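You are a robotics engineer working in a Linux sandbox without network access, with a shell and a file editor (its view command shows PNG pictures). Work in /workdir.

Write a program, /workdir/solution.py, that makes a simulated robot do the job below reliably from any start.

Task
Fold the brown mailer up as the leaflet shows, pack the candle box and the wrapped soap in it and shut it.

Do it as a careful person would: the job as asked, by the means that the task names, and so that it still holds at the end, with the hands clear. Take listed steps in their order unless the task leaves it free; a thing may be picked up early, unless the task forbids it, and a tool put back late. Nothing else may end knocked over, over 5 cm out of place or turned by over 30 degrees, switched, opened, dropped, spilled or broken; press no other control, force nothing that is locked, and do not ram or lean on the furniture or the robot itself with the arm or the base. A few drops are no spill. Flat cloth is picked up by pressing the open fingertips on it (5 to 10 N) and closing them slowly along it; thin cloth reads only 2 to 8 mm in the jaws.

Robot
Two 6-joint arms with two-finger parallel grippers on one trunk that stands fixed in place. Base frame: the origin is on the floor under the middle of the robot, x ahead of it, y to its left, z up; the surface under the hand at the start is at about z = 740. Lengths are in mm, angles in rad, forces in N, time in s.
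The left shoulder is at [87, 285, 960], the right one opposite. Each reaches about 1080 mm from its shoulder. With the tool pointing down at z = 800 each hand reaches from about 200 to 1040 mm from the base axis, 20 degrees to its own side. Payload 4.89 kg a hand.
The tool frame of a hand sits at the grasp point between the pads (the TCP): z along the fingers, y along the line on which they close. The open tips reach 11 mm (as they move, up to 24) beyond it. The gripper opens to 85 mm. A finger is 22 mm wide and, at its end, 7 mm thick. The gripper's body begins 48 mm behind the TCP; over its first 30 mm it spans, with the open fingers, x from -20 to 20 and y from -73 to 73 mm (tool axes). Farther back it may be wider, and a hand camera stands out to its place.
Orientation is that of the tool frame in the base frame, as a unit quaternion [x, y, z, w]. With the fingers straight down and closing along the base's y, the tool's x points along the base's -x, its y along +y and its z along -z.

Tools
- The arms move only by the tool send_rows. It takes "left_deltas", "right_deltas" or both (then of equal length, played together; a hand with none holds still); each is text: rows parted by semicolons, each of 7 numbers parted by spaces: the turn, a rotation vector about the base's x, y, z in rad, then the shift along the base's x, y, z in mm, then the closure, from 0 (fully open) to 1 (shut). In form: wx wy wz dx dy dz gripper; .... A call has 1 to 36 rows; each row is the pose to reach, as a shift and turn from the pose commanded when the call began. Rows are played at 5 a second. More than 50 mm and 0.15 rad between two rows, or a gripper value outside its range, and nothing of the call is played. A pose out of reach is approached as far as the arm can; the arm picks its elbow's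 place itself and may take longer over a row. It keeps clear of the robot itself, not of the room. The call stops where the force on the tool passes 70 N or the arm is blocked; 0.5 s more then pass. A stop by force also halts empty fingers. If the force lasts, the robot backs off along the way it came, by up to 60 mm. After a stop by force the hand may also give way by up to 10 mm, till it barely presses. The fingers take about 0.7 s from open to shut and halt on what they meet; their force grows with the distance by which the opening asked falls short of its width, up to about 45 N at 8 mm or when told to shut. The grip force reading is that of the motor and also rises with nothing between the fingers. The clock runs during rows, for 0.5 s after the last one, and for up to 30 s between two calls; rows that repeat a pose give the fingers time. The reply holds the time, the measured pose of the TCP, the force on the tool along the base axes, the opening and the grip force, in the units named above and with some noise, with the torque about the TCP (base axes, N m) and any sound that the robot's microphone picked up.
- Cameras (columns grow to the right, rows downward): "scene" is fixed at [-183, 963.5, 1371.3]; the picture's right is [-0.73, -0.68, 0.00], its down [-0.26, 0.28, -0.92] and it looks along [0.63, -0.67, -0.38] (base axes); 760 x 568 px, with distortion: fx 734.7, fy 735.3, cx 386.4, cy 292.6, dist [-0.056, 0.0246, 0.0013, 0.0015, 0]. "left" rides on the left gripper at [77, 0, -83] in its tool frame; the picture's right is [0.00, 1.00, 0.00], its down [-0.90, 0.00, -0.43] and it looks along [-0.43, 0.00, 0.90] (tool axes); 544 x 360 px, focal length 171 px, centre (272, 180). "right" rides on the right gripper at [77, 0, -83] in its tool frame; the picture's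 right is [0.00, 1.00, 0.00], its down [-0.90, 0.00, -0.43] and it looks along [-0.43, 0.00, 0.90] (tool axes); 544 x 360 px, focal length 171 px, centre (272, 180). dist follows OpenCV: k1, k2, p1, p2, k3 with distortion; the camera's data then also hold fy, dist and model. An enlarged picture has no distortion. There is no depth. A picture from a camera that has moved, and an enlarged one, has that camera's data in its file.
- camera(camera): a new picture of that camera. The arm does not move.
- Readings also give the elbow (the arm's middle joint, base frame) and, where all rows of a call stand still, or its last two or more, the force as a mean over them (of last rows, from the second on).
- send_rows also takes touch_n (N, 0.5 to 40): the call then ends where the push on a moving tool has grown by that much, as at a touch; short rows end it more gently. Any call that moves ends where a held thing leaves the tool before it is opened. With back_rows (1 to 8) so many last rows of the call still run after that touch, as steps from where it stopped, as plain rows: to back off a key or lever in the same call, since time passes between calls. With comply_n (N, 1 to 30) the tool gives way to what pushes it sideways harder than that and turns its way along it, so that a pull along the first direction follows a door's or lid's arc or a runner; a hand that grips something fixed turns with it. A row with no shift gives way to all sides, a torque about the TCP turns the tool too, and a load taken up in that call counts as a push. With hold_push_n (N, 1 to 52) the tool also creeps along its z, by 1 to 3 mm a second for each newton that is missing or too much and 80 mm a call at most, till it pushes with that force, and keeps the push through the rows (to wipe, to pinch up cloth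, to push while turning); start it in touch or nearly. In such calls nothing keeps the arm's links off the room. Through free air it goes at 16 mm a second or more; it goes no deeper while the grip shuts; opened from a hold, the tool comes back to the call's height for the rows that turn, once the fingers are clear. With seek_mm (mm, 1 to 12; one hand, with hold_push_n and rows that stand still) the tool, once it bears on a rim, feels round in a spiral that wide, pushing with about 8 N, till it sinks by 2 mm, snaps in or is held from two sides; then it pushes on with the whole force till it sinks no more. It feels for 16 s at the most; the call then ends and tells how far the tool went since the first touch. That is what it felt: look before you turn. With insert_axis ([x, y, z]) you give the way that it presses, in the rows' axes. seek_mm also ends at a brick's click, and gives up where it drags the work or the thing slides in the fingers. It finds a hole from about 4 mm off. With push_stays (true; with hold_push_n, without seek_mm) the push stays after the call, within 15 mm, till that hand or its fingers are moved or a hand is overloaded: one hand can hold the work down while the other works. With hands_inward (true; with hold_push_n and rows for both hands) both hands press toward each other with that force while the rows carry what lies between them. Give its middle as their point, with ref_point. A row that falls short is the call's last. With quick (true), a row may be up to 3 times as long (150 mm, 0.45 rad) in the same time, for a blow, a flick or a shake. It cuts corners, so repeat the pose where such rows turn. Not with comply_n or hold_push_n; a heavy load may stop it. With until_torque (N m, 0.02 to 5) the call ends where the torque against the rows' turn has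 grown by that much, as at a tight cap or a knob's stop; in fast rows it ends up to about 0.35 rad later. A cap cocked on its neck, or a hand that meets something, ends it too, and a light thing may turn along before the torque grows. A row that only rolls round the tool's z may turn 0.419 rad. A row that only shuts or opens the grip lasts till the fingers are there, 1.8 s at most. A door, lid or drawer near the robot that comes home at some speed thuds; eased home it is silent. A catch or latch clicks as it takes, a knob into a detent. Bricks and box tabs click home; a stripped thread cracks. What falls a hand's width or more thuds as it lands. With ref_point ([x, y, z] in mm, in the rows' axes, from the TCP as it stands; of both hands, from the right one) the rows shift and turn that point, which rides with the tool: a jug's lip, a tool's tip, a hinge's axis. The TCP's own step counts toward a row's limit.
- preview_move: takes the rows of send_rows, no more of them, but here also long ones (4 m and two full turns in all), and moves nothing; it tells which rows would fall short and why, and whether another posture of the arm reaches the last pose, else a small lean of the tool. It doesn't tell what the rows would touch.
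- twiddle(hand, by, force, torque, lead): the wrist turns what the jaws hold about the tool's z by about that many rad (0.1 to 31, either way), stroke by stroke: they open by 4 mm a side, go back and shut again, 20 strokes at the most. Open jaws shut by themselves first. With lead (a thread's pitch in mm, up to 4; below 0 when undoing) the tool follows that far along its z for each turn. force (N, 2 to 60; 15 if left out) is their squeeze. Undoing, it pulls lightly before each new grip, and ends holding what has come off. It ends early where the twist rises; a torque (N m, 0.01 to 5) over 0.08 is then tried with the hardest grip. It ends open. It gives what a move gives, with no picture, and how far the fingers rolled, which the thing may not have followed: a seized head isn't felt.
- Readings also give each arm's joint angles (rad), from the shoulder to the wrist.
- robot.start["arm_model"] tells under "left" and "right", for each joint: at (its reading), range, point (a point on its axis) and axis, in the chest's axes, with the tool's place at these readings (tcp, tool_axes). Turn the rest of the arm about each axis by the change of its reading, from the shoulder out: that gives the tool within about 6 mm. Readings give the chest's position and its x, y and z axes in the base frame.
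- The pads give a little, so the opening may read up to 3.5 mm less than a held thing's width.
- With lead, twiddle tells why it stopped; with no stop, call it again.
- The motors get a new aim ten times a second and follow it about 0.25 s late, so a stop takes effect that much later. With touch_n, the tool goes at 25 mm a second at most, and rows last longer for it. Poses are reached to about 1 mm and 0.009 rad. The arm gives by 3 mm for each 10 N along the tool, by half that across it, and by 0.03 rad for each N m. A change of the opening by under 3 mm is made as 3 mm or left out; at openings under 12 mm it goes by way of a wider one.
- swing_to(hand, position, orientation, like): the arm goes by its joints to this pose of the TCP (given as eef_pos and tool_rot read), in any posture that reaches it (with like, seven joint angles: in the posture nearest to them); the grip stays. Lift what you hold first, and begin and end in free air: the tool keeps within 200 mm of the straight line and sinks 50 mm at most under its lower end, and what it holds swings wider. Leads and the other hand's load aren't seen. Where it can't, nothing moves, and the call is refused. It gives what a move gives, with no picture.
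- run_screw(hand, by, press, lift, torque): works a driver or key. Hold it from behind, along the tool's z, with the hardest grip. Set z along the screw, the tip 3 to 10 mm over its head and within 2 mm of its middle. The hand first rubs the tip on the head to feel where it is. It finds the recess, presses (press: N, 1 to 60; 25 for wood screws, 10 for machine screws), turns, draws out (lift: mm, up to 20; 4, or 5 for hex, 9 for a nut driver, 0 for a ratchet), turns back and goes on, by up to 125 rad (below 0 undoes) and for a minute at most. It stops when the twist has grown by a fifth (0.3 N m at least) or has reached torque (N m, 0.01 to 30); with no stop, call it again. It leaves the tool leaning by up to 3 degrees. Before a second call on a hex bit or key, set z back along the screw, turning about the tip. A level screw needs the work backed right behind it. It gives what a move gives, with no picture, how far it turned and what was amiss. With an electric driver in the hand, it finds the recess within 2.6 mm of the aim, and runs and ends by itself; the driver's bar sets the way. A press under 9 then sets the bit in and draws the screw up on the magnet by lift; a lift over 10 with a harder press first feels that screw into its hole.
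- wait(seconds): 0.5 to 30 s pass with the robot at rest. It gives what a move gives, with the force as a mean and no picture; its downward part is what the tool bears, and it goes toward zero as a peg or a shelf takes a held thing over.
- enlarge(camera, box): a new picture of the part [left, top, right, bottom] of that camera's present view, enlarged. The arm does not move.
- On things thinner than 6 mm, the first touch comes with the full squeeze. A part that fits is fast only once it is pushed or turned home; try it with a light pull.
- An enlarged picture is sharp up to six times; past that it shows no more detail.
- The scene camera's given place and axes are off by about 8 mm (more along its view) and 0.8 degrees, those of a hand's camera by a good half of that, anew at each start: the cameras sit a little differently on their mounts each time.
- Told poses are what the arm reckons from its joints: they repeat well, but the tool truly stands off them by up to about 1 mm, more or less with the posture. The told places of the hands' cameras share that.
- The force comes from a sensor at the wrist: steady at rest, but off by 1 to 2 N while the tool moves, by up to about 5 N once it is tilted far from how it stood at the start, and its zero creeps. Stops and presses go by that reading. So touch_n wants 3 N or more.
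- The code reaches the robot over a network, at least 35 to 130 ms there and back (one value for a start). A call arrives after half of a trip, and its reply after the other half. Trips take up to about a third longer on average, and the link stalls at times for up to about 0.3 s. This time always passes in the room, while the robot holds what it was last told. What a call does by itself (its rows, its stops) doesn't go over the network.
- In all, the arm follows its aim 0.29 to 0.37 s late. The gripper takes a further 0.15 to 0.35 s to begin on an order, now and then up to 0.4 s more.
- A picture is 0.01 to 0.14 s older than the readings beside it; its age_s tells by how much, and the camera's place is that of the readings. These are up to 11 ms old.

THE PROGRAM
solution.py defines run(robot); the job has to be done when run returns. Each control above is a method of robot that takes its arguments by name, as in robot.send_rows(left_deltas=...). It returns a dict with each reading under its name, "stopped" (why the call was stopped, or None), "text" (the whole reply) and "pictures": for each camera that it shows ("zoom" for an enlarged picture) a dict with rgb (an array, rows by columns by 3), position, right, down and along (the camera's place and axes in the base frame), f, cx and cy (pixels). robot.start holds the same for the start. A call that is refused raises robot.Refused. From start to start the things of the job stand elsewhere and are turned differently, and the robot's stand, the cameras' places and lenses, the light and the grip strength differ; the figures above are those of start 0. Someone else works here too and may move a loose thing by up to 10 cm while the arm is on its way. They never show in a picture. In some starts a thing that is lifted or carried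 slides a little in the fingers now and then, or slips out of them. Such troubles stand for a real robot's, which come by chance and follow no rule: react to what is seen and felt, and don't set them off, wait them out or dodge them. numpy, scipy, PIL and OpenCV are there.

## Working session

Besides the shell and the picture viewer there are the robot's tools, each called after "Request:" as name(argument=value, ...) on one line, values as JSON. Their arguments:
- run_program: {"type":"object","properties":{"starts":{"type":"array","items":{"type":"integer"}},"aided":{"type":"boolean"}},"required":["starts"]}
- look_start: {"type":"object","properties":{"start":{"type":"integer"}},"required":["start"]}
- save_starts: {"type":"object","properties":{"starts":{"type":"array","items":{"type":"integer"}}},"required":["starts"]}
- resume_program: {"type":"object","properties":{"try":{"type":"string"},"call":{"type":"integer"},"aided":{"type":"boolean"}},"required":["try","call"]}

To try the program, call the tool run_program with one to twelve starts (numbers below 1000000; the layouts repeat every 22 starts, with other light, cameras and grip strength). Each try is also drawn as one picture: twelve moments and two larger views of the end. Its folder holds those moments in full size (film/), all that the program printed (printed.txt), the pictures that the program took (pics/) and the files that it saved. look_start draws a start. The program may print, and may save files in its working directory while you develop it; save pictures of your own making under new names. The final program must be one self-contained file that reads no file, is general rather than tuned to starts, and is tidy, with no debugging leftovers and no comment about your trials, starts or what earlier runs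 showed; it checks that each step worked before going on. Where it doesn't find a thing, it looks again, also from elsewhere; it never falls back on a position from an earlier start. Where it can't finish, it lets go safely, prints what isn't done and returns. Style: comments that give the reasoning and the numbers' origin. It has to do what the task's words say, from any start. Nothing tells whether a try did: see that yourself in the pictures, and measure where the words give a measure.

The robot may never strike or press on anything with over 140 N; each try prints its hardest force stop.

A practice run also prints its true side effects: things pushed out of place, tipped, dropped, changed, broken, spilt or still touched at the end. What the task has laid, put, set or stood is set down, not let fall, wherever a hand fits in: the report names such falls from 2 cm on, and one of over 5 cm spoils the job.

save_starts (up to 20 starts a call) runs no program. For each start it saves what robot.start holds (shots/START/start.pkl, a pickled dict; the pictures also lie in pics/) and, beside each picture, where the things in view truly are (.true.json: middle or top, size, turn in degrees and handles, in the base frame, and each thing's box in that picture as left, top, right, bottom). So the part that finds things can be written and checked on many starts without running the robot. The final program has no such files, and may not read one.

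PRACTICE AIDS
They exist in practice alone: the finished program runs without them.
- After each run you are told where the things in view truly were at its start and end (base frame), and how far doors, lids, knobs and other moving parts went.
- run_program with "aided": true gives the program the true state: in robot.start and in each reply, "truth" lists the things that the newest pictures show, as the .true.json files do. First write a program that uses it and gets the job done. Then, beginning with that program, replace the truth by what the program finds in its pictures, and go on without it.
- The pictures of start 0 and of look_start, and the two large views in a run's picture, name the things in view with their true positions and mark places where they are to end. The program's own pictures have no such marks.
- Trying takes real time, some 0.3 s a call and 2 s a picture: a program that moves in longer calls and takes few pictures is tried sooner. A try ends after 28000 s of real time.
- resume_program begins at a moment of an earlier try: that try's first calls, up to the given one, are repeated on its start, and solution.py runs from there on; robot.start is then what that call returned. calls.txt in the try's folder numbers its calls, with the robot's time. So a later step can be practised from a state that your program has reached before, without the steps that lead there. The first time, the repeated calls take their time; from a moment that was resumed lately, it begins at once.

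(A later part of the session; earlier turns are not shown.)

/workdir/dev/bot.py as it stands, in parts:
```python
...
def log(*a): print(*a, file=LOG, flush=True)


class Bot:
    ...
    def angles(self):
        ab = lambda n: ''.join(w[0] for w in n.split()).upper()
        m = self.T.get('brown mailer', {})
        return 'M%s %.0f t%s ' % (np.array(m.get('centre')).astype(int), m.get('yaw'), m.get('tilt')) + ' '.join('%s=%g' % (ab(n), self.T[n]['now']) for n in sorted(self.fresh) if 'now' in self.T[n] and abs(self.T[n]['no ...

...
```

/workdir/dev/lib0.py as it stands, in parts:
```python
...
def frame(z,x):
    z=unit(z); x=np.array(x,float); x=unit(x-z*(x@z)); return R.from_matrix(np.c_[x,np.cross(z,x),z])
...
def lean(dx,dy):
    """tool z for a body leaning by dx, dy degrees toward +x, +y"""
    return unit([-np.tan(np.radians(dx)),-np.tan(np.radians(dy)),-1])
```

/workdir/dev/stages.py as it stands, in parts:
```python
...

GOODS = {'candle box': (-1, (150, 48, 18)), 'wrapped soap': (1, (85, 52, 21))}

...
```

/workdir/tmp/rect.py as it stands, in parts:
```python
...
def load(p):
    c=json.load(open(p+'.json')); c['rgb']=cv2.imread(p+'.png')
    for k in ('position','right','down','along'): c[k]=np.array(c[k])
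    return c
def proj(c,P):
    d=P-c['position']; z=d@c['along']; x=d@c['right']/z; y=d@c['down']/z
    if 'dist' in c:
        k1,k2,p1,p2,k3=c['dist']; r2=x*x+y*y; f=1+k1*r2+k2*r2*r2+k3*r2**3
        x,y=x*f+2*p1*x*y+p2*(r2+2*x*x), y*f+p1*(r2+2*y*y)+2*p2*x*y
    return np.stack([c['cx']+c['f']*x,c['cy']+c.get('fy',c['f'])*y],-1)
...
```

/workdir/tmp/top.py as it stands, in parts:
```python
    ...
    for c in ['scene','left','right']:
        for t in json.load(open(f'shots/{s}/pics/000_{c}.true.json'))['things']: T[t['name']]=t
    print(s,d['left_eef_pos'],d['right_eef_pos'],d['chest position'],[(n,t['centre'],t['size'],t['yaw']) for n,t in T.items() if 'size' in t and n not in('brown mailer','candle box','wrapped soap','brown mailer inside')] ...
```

View /workdir/tmp/a.png

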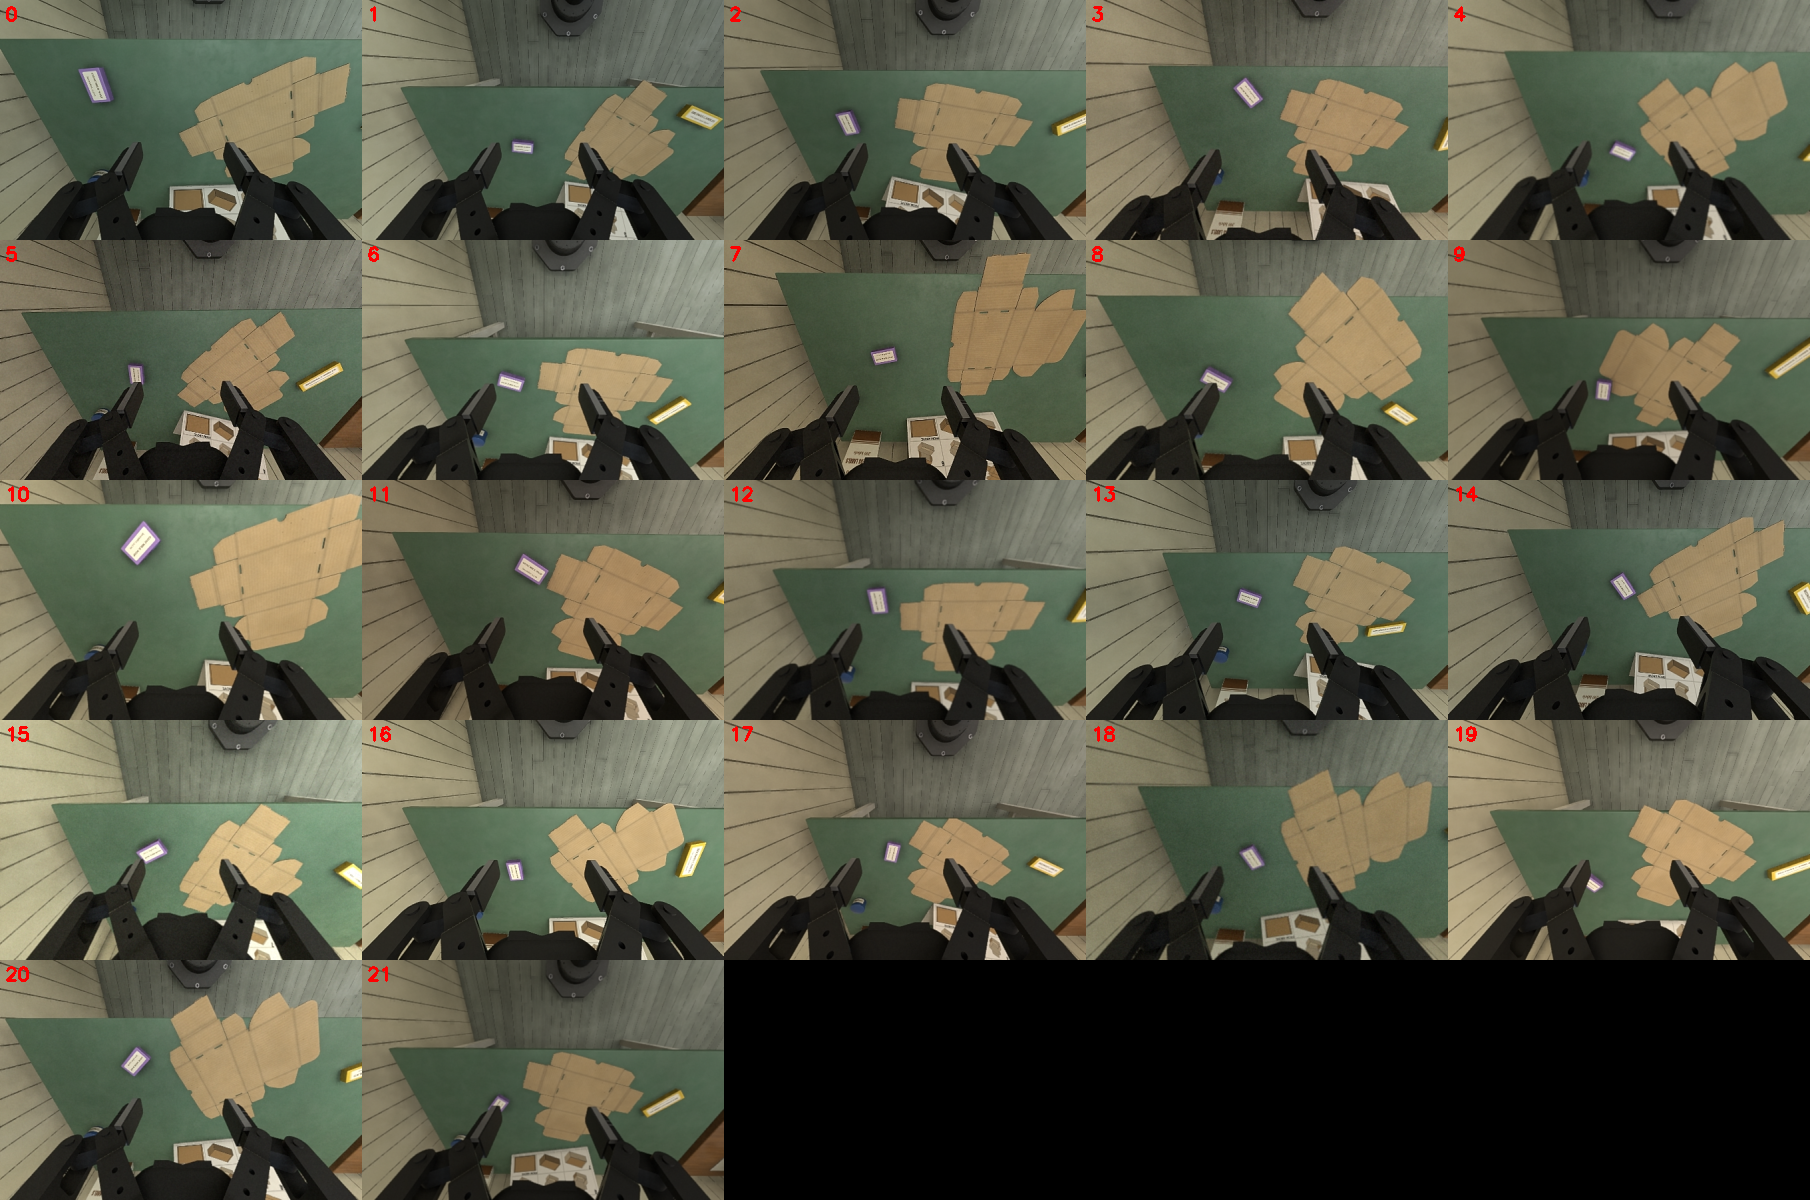

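```bash
cd /workdir && cat > tmp/c.py <<'E'
import sys; sys.path.insert(0,'tmp')
from rect import *
from scipy.spatial.transform import Rotation as R
np.set_printoptions(precision=2,suppress=True,linewidth=200)
plot=np.zeros((700,900,3),np.uint8)+255
def dot(uv,col): 
    for u,v in uv: cv2.circle(plot,(int(450+u*500),int(200-v*350)),1,col,-1)
rng=np.random.default_rng(0)
for s in range(22):
  T={}
  for c in ('scene','left','right'):
    for t in json.load(open(f'shots/{s}/pics/000_{c}.true.json'))['things']: T[t['name']]=t
  for cam in ('left','right'):
    c=load(f'shots/{s}/pics/000_{cam}'); im=cv2.GaussianBlur(c['rgb'].astype(np.float32),(0,0),0.8)+2
    L=np.dstack([np.log(im[...,2]/im[...,1]),np.log(im[...,0]/im[...,1])])
    m=im.max(2)>45
    P=L[m]; C=im[m]; k=rng.choice(len(P),1500)
    for p,col in zip(P[k],C[k]): dot([p],tuple(int(x) for x in np.clip(col*1.2,0,255)))
    for n in ('candle box','wrapped soap'):
        t=T[n]; r=R.from_euler('z',t['yaw'],degrees=True).as_matrix()
        Q=(rng.uniform(-.5,.5,(100,3))*t['size'])@r.T+t['centre']; q=proj(c,Q).astype(int); q=q[(q[:,0]>0)&(q[:,0]<544)&(q[:,1]>0)&(q[:,1]<360)]
        for x,y in q: dot([L[y,x]],tuple(int(v) for v in im[y,x]))
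for u in np.arange(-.8,.9,.2): cv2.line(plot,(int(450+u*500),0),(int(450+u*500),700),(200,200,200)); cv2.putText(plot,'%.1f'%u,(int(450+u*500),12),0,.4,(0,0,0))
for v in np.arange(-1.4,.6,.2): cv2.line(plot,(0,int(200-v*350)),(900,int(200-v*350)),(200,200,200)); cv2.putText(plot,'%.1f'%v,(0,int(200-v*350)),0,.4,(0,0,0))
cv2.imwrite('tmp/a.png',plot)
E
python3 tmp/c.py
```

```text
(no output)
```

View /workdir/tmp/a.png

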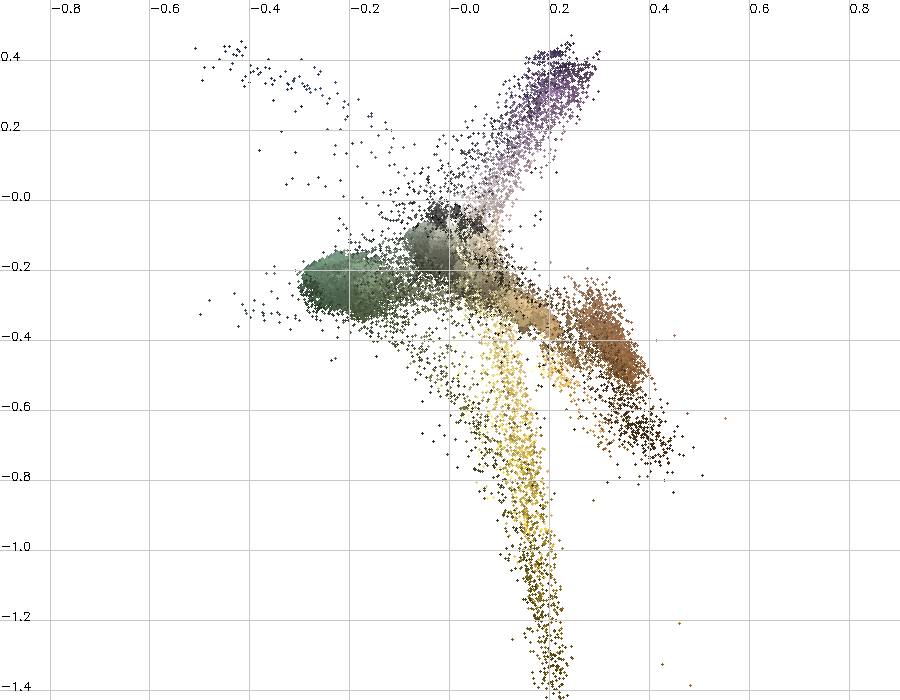

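```bash
cd /workdir && mkdir -p old && cp -r dev old/dev1 && cat > dev/model.py <<'E'
import cv2
import numpy as np
from scipy.ndimage import map_coordinates
from scipy.optimize import least_squares
from scipy.spatial.transform import Rotation

TABLE = 740.0
UP = np.array([0.0, 0.0, 1.0])
HAND = {1: 'right', -1: 'left'}
GOODS = {'candle box': (150, 48, 18), 'soap': (85, 52, 21)}


class Trouble(Exception):
    """A step did not go as planned."""


def unit(v):
    v = np.asarray(v, float)
    return v / np.linalg.norm(v)


def turn(axis, degrees):
    return cv2.Rodrigues(unit(axis) * np.radians(degrees))[0]


def wrapped(degrees, period=360):
    return (degrees + period / 2) % period - period / 2


def placed(points, place):
    """Points of a thing that stands on the table at place = (x, y, yaw), in the base frame."""
    return points @ turn(UP, place[2]).T + [place[0], place[1], TABLE]


def mirrored(half):
    return half + [(-x, y) for x, y in half[::-1]]


def make_panels():
    panels = {
        'base': (None, (0, 0), (1, 0), mirrored([(108, -61.5), (108, 61.5)])),
        'front': ('base', (0, -61.5), (-1, 0), mirrored([(105, -61.5), (105, -124)])),
        'back': ('base', (0, 61.5), (1, 0), mirrored([(105, 61.5), (105, 124.3)])),
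        'lid': ('back', (0, 124.3), (1, 0), mirrored([(97, 124.3), (97, 244.1)])),
        'tuck': ('lid', (0, 244.1), (1, 0), mirrored([(92, 244.1), (92, 277), (87, 291), (73, 298)])),
    }
    ear = [(105, 63.5), (159, 63.5), (162, 66), (162, 106), (136, 119), (105, 121)]
    right = {
        'front ear': ('front', 105, [(x, -y) for x, y in ear]),
        'back ear': ('back', 105, ear),
        'outer': ('base', 108.2, [(108.2, -62.5), (171.4, -62.5), (171.4, 62.5), (108.2, 62.5)]),
        'top': ('outer', 171.4, [(171.4, -58.5), (178, -58.5), (178, 58.5), (171.4, 58.5)]),
        'inner': ('top', 178, [(178, -58.5), (238.5, -56), (238.5, 56), (178, 58.5)]),
        'wing': ('lid', 97.1, [(97.1, 126), (110, 129), (126, 140), (151, 175), (151, 215), (97.1, 236)]),
    }
    for side in (1, -1):
        for name, (parent, x, outline) in right.items():
            parent = (parent, side) if parent in right else parent
            panels[name, side] = (parent, (side * x, 0), (0, -side), [(side * a, b) for a, b in outline])
    return panels


PANELS = make_panels()


def folded(panel, angles):
    """Rotation and shift that take a panel of the flat blank to its folded place."""
    parent, (x, y), (ax, ay), _ = PANELS[panel]
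    if parent is None:
        return np.eye(3), np.zeros(3)
    rot, shift = folded(parent, angles)
    own, pivot = turn((ax, ay, 0), angles.get(panel, 0)), np.array([x, y, 1.5])
    return rot @ own, shift + rot @ (pivot - own @ pivot)


def spot(panel, angles, x, y, z=1.5):
    rot, shift = folded(panel, angles)
    return rot @ [x, y, z] + shift


def slab(outline, height):
    return np.array([(x, y, z) for z in (0, height) for x, y in outline], float)


SLABS = {panel: slab(outline, 3) for panel, (*_, outline) in PANELS.items()}


def mailer_solids(angles):
    """Corners of each panel, with the creases at these angles."""
    return [SLABS[panel] @ rot.T + shift for panel in PANELS for rot, shift in [folded(panel, angles)]]


def cuboid(length, width, height):
    return slab(mirrored([(length / 2, -width / 2), (length / 2, width / 2)]), height)


def tip_reach(width):
    return np.sqrt(57.5 ** 2 - (width / 2 - 5.5) ** 2) - 33.0


def axes(z, x):
    z = unit(z)
    x = unit(np.asarray(x, float) - z * (z @ x))
    return np.column_stack([x, np.cross(z, x), z])


def aim(side, lean, toward, camera):
    """Tool axes: wrist leaning by `lean` toward azimuth `toward`; camera at azimuth `camera` before the lean."""
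    way = lambda a: np.array([side * np.cos(np.radians(a)), np.sin(np.radians(a)), 0.0])
    return turn(np.cross(UP, way(toward)), lean) @ axes(-UP, way(camera))


class Pose:
    """Tool pose by its TCP, axes and opening."""

    def __init__(self, point, rot, width):
        self.point, self.rot, self.width = np.array(point, float), rot, float(width)

    def moved(self, shift=(0, 0, 0), rot=np.eye(3), about=(0, 0, 0), width=None):
        point = rot @ (self.point - about) + about + np.asarray(shift, float)
        return Pose(point, rot @ self.rot, self.width if width is None else width)

    def backed(self, by, width=None):
        return self.moved(-by * self.rot[:, 2], width=width)

    def tip(self):
        return self.point + self.rot[:, 2] * tip_reach(self.width)


def tips_at(point, rot, width, finger=None):
    """Pose with the middle between the fingertips at point, or the inner edge of the tip that lies toward `finger`."""
    y = 0 if finger is None else np.sign(rot[:, 1] @ finger) * width / 2
    return Pose(np.asarray(point, float) - rot @ [0, y, tip_reach(width)], rot, width)


def rod_at(point, normal, rot):
    """Shut fingers whose nearest corner touches the face with this outward normal at point."""
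    x, y, z = np.asarray(normal) @ rot
    clear = max(11 * abs(x) + 7 * abs(y), 7.5 * abs(x) + 13.2 * abs(y) + 7 * z)
    return tips_at(point + clear * np.asarray(normal), rot, 0)


def finger_at(point, normal, rot, width, finger):
    """One open finger, the one toward `finger`, touching the face with this outward normal at point."""
    x, y, z = np.asarray(normal) @ rot
    y *= -np.sign(rot[:, 1] @ finger)
    clear = max(11 * abs(x) + max(0, 7 * y), 7.5 * abs(x) + 13.2 * y + 7 * z)
    return tips_at(point + clear * np.asarray(normal), rot, width, finger)
E
cat > dev/sight.py <<'E'


class View:
    """A hand camera's picture, sorted by colour."""

    def __init__(self, picture, mount):
        self.mount = mount
        self.focal, self.centre = picture['f'], np.array([picture['cx'], picture['cy']]) - 0.5
        self.position = np.array(picture['position'], float)
        self.axes = np.column_stack([picture[k] for k in ('right', 'down', 'along')]).astype(float)
        rgb = cv2.GaussianBlur(picture['rgb'].astype(np.float32), (0, 0), 0.7) + 2
        red, blue = np.log(rgb[..., 0] / rgb[..., 1]), np.log(rgb[..., 2] / rgb[..., 1])
        lit = rgb.max(axis=2) > 30
        green = lit & (red < -0.1) & (blue < -0.1)
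        if green.sum() < 500:
            raise Trouble('the table is not in view')
        table_red = np.median(red[green])
        red, blue = red - table_red, blue - np.median(blue[green])
        self.masks = {'table': lit & (red < 0.09) & (abs(blue) < 0.15),
                      'card': lit & (red > 0.27) & (-0.35 < blue) & (blue < 0.03),
                      'candle box': lit & (red > 0.2) & (blue < -0.42) & (blue < -1.3 * red),
                      'soap': lit & (red > 0.25) & (blue > 0.33)}
        self.borders = self.find_borders(rgb[..., 0] - np.exp(table_red + 0.17) * rgb[..., 1])

    def find_borders(self, redness):
        """Sub-pixel points at which each thing borders on the table."""
        inside = (redness > 0).astype(np.uint8)
        points = np.argwhere(inside > cv2.erode(inside, cv2.getStructuringElement(cv2.MORPH_CROSS, (3, 3))))[::2]
        slope = np.stack(np.gradient(cv2.GaussianBlur(redness, (0, 0), 1)), axis=-1)[tuple(points.T)]
        inward = slope / (np.linalg.norm(slope, axis=1, keepdims=True) + 1e-6)
        sample = lambda image, t: map_coordinates(image.astype(np.float32), (points + t * inward).T, order=1)
        profile = np.array([sample(redness, t) for t in np.arange(-3, 2.6, 0.5)])
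        share = np.clip((profile - profile[0]) / np.maximum(profile[-1] - profile[0], 1), 0, 1)
        exact = points + (2.75 - 0.5 * share.sum(axis=0))[:, None] * inward
        beside_table = sample(self.masks['table'], -3) * sample(self.masks['table'], -4.5) > 0.5
        near = {name: sample(cv2.dilate(self.masks[name].astype(np.uint8), np.ones((5, 5))), 1) > 0 for name in GOODS}
        near['card'] = (sample(self.masks['card'], 2.5) > 0.5) & ~np.any(list(near.values()), axis=0)
        return {name: exact[beside_table & chosen, ::-1] for name, chosen in near.items()}

    def camera(self):
        return self.position + self.axes @ self.mount[:3], self.axes @ cv2.Rodrigues(np.radians(self.mount[3:]))[0]

    def pixels(self, points):
        position, axes = self.camera()
        seen = (points - position) @ axes
        return self.centre + self.focal * seen[..., :2] / np.maximum(seen[..., 2:], 10)

    def shows(self, image, points):
        """Value of an image at these points in the room; 0 where they are out of view."""
        column, row = np.moveaxis(np.rint(self.pixels(points)).astype(int), -1, 0)
        return np.pad(image, 1)[np.clip(row + 1, 0, image.shape[0] + 1), np.clip(column + 1, 0, image.shape[1] + 1)]

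    def on_plane(self, pixels, z):
        position, axes = self.camera()
        rays = np.c_[(pixels - self.centre) / self.focal, np.ones(len(pixels))] @ axes.T
        return position + rays * ((z - position[2]) / np.minimum(rays[:, 2:], -0.05))

    def misfit(self, name, solids):
        """How far (px) each border point of a thing lies outside the outline of these convex solids."""
        gaps = np.full(len(self.borders[name]), np.inf)
        for corners in np.split(self.pixels(np.vstack(solids)), np.cumsum([len(s) for s in solids[:-1]], dtype=int)):
            hull = corners[cv2.convexHull(corners.astype(np.float32), returnPoints=False)[:, 0]]
            along = np.roll(hull, -1, axis=0) - hull
            normals = along[:, ::-1] * [1, -1] / np.linalg.norm(along, axis=1, keepdims=True)
            gaps = np.minimum(gaps, (self.borders[name] @ normals.T - (hull * normals).sum(axis=1)).max(axis=1))
        return gaps


def search(views, name, solids, middle, span, step):
    """The place (x, y, yaw) on a grid at which the solids lie most on their colour and least on the table's."""
    mix = np.random.default_rng(0).dirichlet
    points = np.vstack([mix(np.full(len(s), 0.2), 300 // len(solids)) @ s for s in solids])
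    xs, ys, yaws = (np.arange(m - s, m + s + 1, d) for m, s, d in zip(middle, span, step))
    shifts = np.stack(np.meshgrid(xs, ys, 0), axis=-1).reshape(-1, 1, 3)
    images = [view.masks[name] - 2.0 * view.masks['table'] for view in views]
    scores = [sum(view.shows(image, placed(points, (0, 0, yaw)) + shifts).mean(axis=1)
                  for view, image in zip(views, images)) for yaw in yaws]
    best_yaw, best_shift = np.unravel_index(np.argmax(scores), np.shape(scores))
    return np.array([*shifts[best_shift, 0, :2], yaws[best_yaw]], float)


def misfits(views, name, solids, place):
    solids = [placed(s, place) for s in solids]
    return np.concatenate([view.misfit(name, solids) for view in views])


def refine(misfit, guess, spread):
    """Least squares on border points, of which some belong to other things: the tolerance narrows from 4 px to 1."""
    guess = values = np.array(guess, float)
    for scale in (4, 1):
        def residuals(x):
            gaps = misfit(x)
            return np.r_[gaps / np.hypot(1, gaps / scale), (x - guess) / spread]
        values = least_squares(residuals, values, x_scale=spread, xtol=1e-5, ftol=1e-4, max_nfev=25).x
    return values
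E
cat > tmp/v.py <<'E'
import sys,time,pickle,json
exec(open('/workdir/dev/model.py').read()); exec(open('/workdir/dev/sight.py').read())
np.set_printoptions(precision=1,suppress=True,linewidth=200)
def draw(v,rgb,solids,k=2):
    im=cv2.resize(np.ascontiguousarray(rgb[...,::-1]),None,fx=k,fy=k,interpolation=cv2.INTER_CUBIC)
    for s in solids:
        h=cv2.convexHull(((v.pixels(s)+.5)*k*16-8).astype(np.int32)); cv2.polylines(im,[h],True,(255,255,0),1,cv2.LINE_AA,4)
    for n,c in (('card',(0,0,255)),('soap',(0,255,255)),('candle box',(255,0,255))):
        for p in v.borders[n]: cv2.circle(im,tuple(((p+.5)*k-.5).round().astype(int)),1,c,-1)
    return im
E
cat > tmp/c.py <<'E'
exec(open('/workdir/tmp/v.py').read())
ims=[]
for s in range(22):
    st=pickle.load(open(f'shots/{s}/start.pkl','rb')); T={}
    for c in ('scene','left','right'):
        for t in json.load(open(f'shots/{s}/pics/000_{c}.true.json'))['things']: T[t['name']]=t
    t0=time.time()
    V=[View(st['pictures'][h],np.zeros(6)) for h in ('left','right')]
    S=mailer_solids({}); p=search(V,'card',S,(750,0,0),(300,400,175),(20,20,10)); t1=time.time()
    q=refine(lambda x:misfits(V,'card',S,x),p,np.array([30,30,15.])); g=misfits(V,'card',S,q)
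    m=T['brown mailer']; tr=np.array([*m['centre'][:2],m['yaw']])
    print(s,wrapped(p-tr),wrapped(q-tr),len(g),'%.2f'%np.mean(abs(g)<2),'%.1f %.1f'%(t1-t0,time.time()-t1))
    if s in (0,15,18): ims.append(np.hstack([draw(v,st['pictures'][h]['rgb'],[placed(x,q) for x in S])[:500,100:1000] for v,h in zip(V,('left','right'))]))
cv2.imwrite('tmp/a.png',np.vstack(ims))
E
python3 tmp/c.py
```

```text
0 [10. -4. -1.] [ 0.9  4.4 -0.6] 647 0.74 2.0 0.1
1 [11. -4.  2.] [-0.9  3.8  0.2] 517 0.54 1.6 0.1
2 [ -4. -12.   5.] [ 2.4  3.8 -0.1] 759 0.53 1.7 0.2
3 [  3. -12.   2.] [ 1.3 -3.4  1.3] 625 0.43 1.9 0.2
4 [21.  6.  3.] [ 1.6 -0.5 -0.7] 523 0.70 1.8 0.1
5 [-1. -8.  0.] [-3.3 -0.6  0.8] 525 0.57 1.9 0.1
6 [-13.   3.   4.] [-8.   2.8 -0.1] 614 0.53 2.1 0.2
7 [15.  5.  2.] [ 3.7  4.5 -0. ] 738 0.54 2.0 0.2
8 [ -1. -10.   3.] [ 1.4 -1.  -0.9] 480 0.54 2.0 0.1
9 [-15.   5.   3.] [-1.2 -1.9 -0.8] 569 0.64 1.9 0.2
10 [ 4.  8. -3.] [-1.1  6.3 -0.9] 626 0.61 2.3 0.3
11 [15.  6. -4.] [ 0.4 -2.2 -0.8] 704 0.65 2.0 0.1
12 [-8. -2.  4.] [ 1.1  6.2 -0.4] 635 0.74 2.4 0.1
13 [-16.   4.   5.] [-5.4  3.7  0.2] 696 0.40 2.0 0.2
14 [-13.  -5.   5.] [-11.1   4.5  -0.2] 408 0.52 2.0 0.2
15 [  5. -13.   2.] [-2.4 -0.3  0.6] 670 0.57 2.3 0.2
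16 [8. 9. 5.] [-0.2 -2.5 -1.6] 380 0.56 2.2 0.1
17 [  86.   -6. -106.] [  78.3    8.7 -105.9] 446 0.23 2.3 0.2
18 [-4. -5. -2.] [-0.3  5.   0.8] 557 0.54 2.1 0.1
19 [-7.  8.  0.] [ 3.9 -0.6 -0. ] 487 0.67 1.8 0.1
20 [-8.  1.  5.] [-0.7  4.4  0.3] 603 0.49 1.8 0.1
21 [ 5. -8.  0.] [ 0.4 -2.5  0.2] 614 0.70 1.8 0.1
```

View /workdir/tmp/a.png

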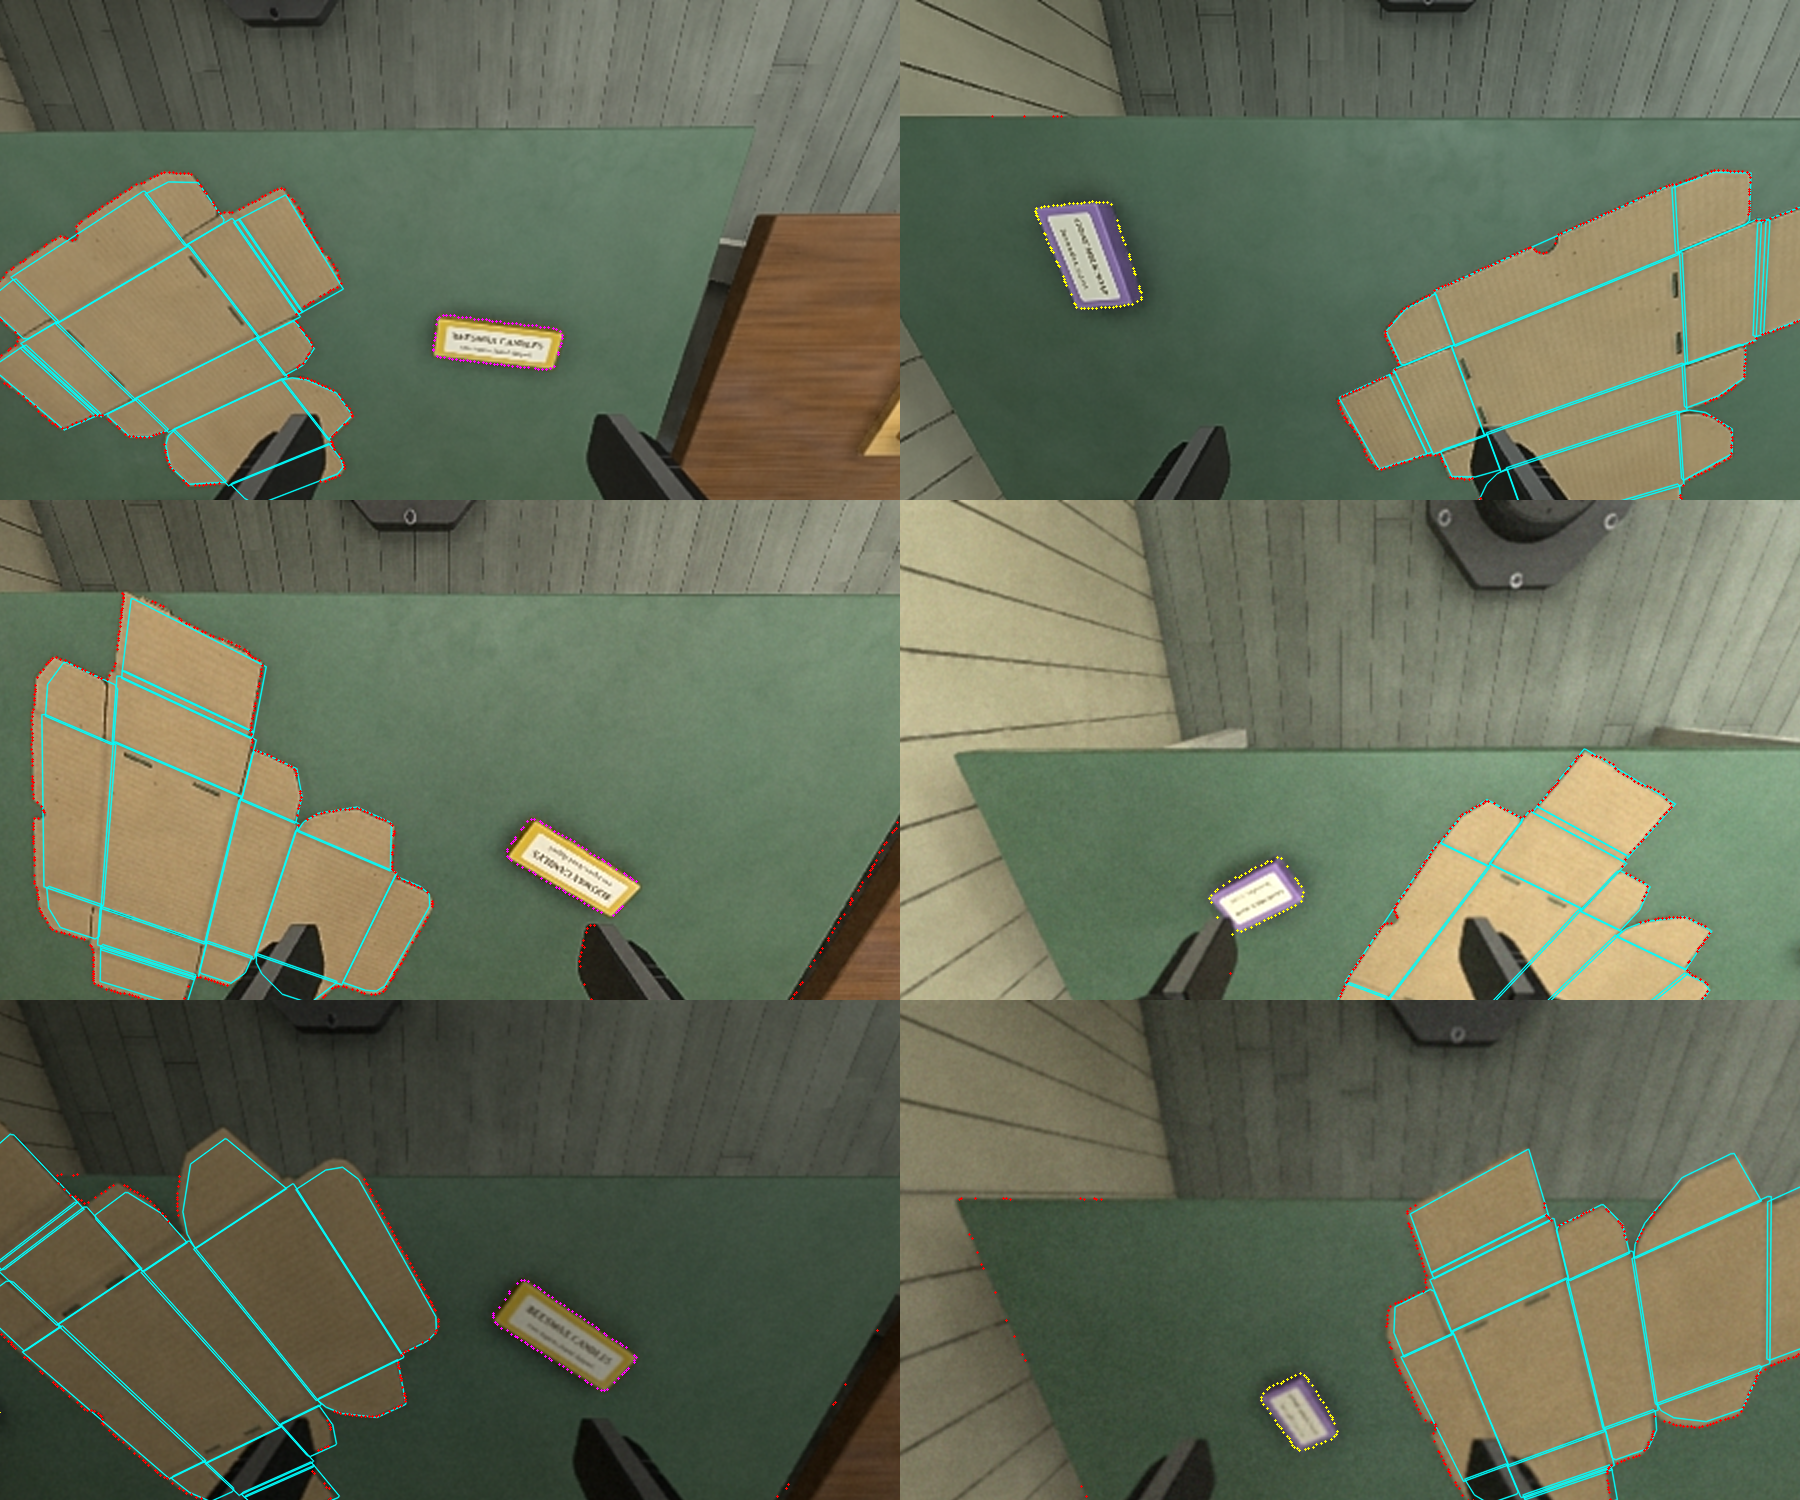

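```bash
cd /workdir && cat runs/*/log.txt runs/*/printed.txt 2>/dev/null | grep -E ">>|stopped" | sed -E 's/[0-9.]+/N/g' | sort | uniq -c | sort -rn | head -30 | cut -c1-330; grep -h -B1 -A6 "squeeze" runs/042_start2/log.txt runs/040_start2/log.txt runs/041_start2/log.txt| cut -c1-200 | head -60
```

```text
     25    >> ['stops so far: N, the hardest at N N']
      7    >> ['stopped in row N (left hand): the held thing left the tool; the commanded pose is now the measured one']
      5    >> ['stopped in row N (right hand): the held thing left the tool; the commanded pose is now the measured one']
      3    >> ['heard: click, click']
      2    >> ['right hand out of reach, approached as far as the arm can: row N (row N: joint N at its end (N is at the shoulder); short by N mm and N rad)']
      2    >> ["right hand out of reach, approached as far as the arm can: row N (row N: the arm would meet the robot's body; short by N mm and N rad)"]
      1 {'stopped': None, 'text': 'taken', 'taken': '', 'truth': [{'name': 'brown mailer', 'centre': [N, N, N], 'size': [N, N, N], 'yaw': -N, 'tilt': N, 'foot_top_z': [N, N]}, {'name': 'candle box', 'centre': [N, N, N], 'size': [N, N, N], 'yaw': N, 'tilt': N, 'foot_top_z': [N, N]}, {'name': 'brown mailer inside', 'top': [N, N, N
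      1 {'stopped': None, 'text': 'left hand would fall short: row N (row N: joint N at its end (N is at the shoulder); short by N mm and N rad; no clear posture reaches the last pose from here)', 'left hand would fall short': 'row N (row N: joint N at its end (N is at the shoulder); short by N mm and N rad; no clear posture rea
      1 {'stopped': None, 'text': "time: N\nleft_eef_pos: [N, N, N]\nleft_tool_rot: [N, N, N, N]\nleft_ft_force: [-N, N, -N]\nleft_torque: [N, -N, -N]\nleft_grip_width: N\nleft_gripper_force: N\nleft_joint angles: [N, -N, N, N, N, N, N]\nleft_elbow: [N, N, N]\nright_eef_pos: [N, -N, N]\nright_tool_rot: [N, N, N, N]\nright_ft_for
      1 touch R      t=N l [-N  N  N ] F[-N  N  N] wN | r [  N -N   N] F[-N  N  N] wN stopped in row N (right hand): the force on the tool changed by as much as was asked; the commanded pose now lies on the row's line, as far along as the tool got 
      1 touch L      t=N l [-N  N  N] F[-N   N  N] wN | r [  N -N   N] F[-N  N  N] wN stopped in row N (left hand): the force on the tool changed by as much as was asked; the commanded pose now lies on the row's line, as far along as the tool got 
      1    >> ['stops so far: N, the hardest at N N', 'stopped in row N (right hand): the force on the tool passed its limit at N N (the readings are from after the stop); the commanded pose is now the measured one']
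      1    >> ['stops so far: N, the hardest at N N', 'stopped in row N (left hand): the held thing left the tool; the commanded pose is now the measured one']
      1    >> ['stops so far: N, the hardest at N N', 'stopped in row N (left hand): the force on the tool passed its limit at N N (the readings are from after the stop); the commanded pose is now the measured one']
      1    >> ['left hand out of reach, approached as far as the arm can: row N (row N: joint N at its end (N is at the shoulder); short by N mm and N rad)']
      1    >> ['heard: click, click', 'stops so far: N, the hardest at N N']
      1    >> ['heard: click, click', 'stopped in row N (right hand): the force on the tool passed its limit at N N (the readings are from after the stop); the commanded pose is now the measured one']
      1    >> ["stopped in row N (right hand): the force on the tool changed by as much as was asked; the commanded pose now lies on the row's line, as far along as the tool got"]
      1    >> ["stopped in row N (left hand): the force on the tool changed by as much as was asked; the commanded pose now lies on the row's line, as far along as the tool got"]
      1    >> ["left hand out of reach, approached as far as the arm can: row N (row N: the arm would meet the robot's body; short by N mm and N rad)"]
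      1    >> ["left hand out of reach, approached as far as the arm can: row N (row N: the arm can't take that pose from this posture; short by N mm and N rad)", 'stops so far: N, the hardest at N N']
lean      318 l[-101.   36.   21.] F[ 3. -2. -1.] T[27. 16. 17.] w34 g1 (5)  M[566   1 742] -89 t0 BW=89.6 FW=89.9 LBE=89.5 LFE=89.5 LIW=62.4 LOW=89.1 LWT=98.2 RFE=89.5 RIW=85.7 ROW=89.6 RWT=93.7
squeeze   322 l[-105.   37.   21.] F[2. 1. 4.] T[85. 25.  0.] w9 g45 (3)  M[566   1 742] -89 t0 FW=89.7 LBE=89.6 LFE=89.6 LIW=103.1 LOW=89.8 LWT=77.3 RBE=89.5 RFE=89.5 RIW=85.7 ROW=89.6 RWT=93.7
open      325 l[-105.   37.   19.] F[ 2. -1. -2.] T[20. 25. 20.] w24 g0 (6)  M[566   1 742] -89 t0 FW=89.9 LBE=89.6 LFE=89.6 LIW=99.7 LOW=89.6 LWT=79.5 RBE=89.5 RFE=89.5 RIW=85.7 ROW=89.6 RWT=93.6
   >> ['heard: click, click']
swing     328 l[-113.   37.   17.] F[ 8. -1.  8.] T[-21. -14.   3.] w25 g5 (4)  M[566   1 741] -89 t0 FW=89.8 LBE=90 LFE=90 LIW=98.4 LOW=90.4 LWT=82 RBE=89.5 RFE=89.5 RIW=85.7 ROW=89.6 RWT=93.6
push      331 l[-113.   36.   15.] F[ 7. -2. 30.] T[-70.  -9.  13.] w25 g3 (5)  M[566   1 742] -89 t0 FW=89.6 LBE=90 LFE=90 LIW=86.4 LOW=90.4 LWT=94.1 RBE=89.5 RFE=89.5 RIW=85.7 ROW=89.6 RWT=93.6
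push      334 l[-113.   36.   14.] F[ 5. -2. 43.] T[-125.  -15.    9.] w24 g2 (3)  M[566   1 742] -89 t0 FW=89.5 LBE=90 LFE=90 LIW=86.3 LOW=90.4 LWT=94.1 RBE=89.5 RFE=89.5 RIW=85.7 ROW=89.6 RWT=93.6
push      337 l[-113.   36.   13.] F[ 5. -1. 50.] T[-160.  -12.   15.] w24 g2 (2)  M[566   1 742] -89 t0 FW=89.5 LBE=90 LFE=90 LIW=86.2 LOW=90.4 LWT=94.2 RBE=89.5 RFE=89.5 RIW=85.7 ROW=89.6 RWT=93.6
--
lean      254 r[101.  36.  21.] F[-1. -1.  1.] T[0. 0. 1.] w34 g1 (20)  M[564   2 741] -89 t0 BW=91.3 LBE=85.1 LFE=83.8 RBE=89.5 RFE=89.5 RIW=92.7 ROW=88.9 RWT=69.2
squeeze   257 r[105.  37.  19.] F[-2.  2.  3.] T[ 2. -3.  0.] w10 g11 (21)  M[564   2 741] -89 t0 BW=91.3 LBE=85.3 LFE=83.9 RBE=89.6 RFE=89.6 RIW=111.1 ROW=90 RWT=68.9
press     259 r[105.  37.  18.] F[ 3. -0. 41.] T[-63.  -8.   6.] w10 g11 (20)  M[564   2 741] -89 t0 BW=91.3 LBE=85.3 LFE=83.9 RBE=89.6 RFE=89.6 RIW=110.8 ROW=90 RWT=69.2
free      262 r[105.  36.  18.] F[-0.  2.  1.] T[-7.  1.  2.] w22 g1 (20)  M[564   2 741] -89 t0 BW=91.3 LBE=85.3 LFE=84 RBE=89.6 RFE=89.6 RIW=106.1 ROW=89.8 RWT=67
   >> ['stops so far: 1, the hardest at 75 N', 'stopped in row 9 (right hand): the force on the tool passed its limit at 75 N (the readings are from after the stop); the commanded pose is now the meas
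push      265 r[104.  35.  15.] F[-1.  1.  5.] T[-26.  -5.   2.] w22 g1 (5) STOP M[565   1 741] -88 t0 BW=90.1 LBE=84.5 LFE=83 RBE=89.6 RFE=89.6 RIW=98.5 ROW=89.7 RWT=73.2
   >> ['stops so far: 1, the hardest at 75 N']
push      270 r[104.  34.  13.] F[ 4. -2. 61.] T[-214.   17.   19.] w22 g0 (5)  M[565   1 741] -88 t0 BW=89.9 LBE=84.6 LFE=83.1 RBE=89.5 RFE=89.5 RIW=96 ROW=89.2 RWT=75.4
--
   >> ['stops so far: 1, the hardest at 75 N']
squeeze   321 l[-95.  30.  26.] F[ 28. -22.  14.] T[-37.  42.  -6.] w44 g27 (-1)  M[570  -3 742] -97 t0 BW=80.4 FW=84.1 LBE=89.9 LFE=89.9 LIW=123.2 LOW=90.4 LWT=52.4 RBE=84.2 RFE=84.4 RIW=63.6 ROW=50.
   >> ['stops so far: 1, the hardest at 75 N']
press     323 l[-96.  30.  24.] F[ 24. -19.  52.] T[-47. 101. -21.] w44 g27 (-1)  M[571  -3 742] -97 t0 BW=81.6 FW=84.1 LBE=90 LFE=89.9 LIW=122 LOW=90.4 LWT=57.1 RBE=84.2 RFE=84.4 RIW=63.6 ROW=50.3 RW
   >> ["left hand out of reach, approached as far as the arm can: row 1 (row 1: the arm can't take that pose from this posture; short by 0.0 mm and 0.052 rad)", 'stops so far: 1, the hardest at 75 N']
free      325 l[-90.  21.  26.] F[ 2. -5. -2.] T[-25. -13.   5.] w41 g30 (7)  M[564  -7 742] -95 t1 BW=82.1 FW=84.3 LBE=90 LFE=90 LIW=120 LOW=90.4 LWT=59.5 RBE=84.2 RFE=84.4 RIW=63.6 ROW=50.3 RWT=43
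   >> ['stops so far: 2, the hardest at 75 N', 'stopped in row 7 (left hand): the force on the tool passed its limit at 74 N (the readings are from after the stop); the commanded pose is now the measu
push      327 l[-92.  28.  18.] F[ 1. -5.  2.] T[-10. -31. -33.] w45 g29 (3) STOP M[568  -4 742] -96 t0 BW=82.5 FW=86 LBE=90 LFE=90 LIW=118.7 LOW=90.4 LWT=61 RBE=84.2 RFE=84.4 RIW=63.6 ROW=50.2 RWT=43
```

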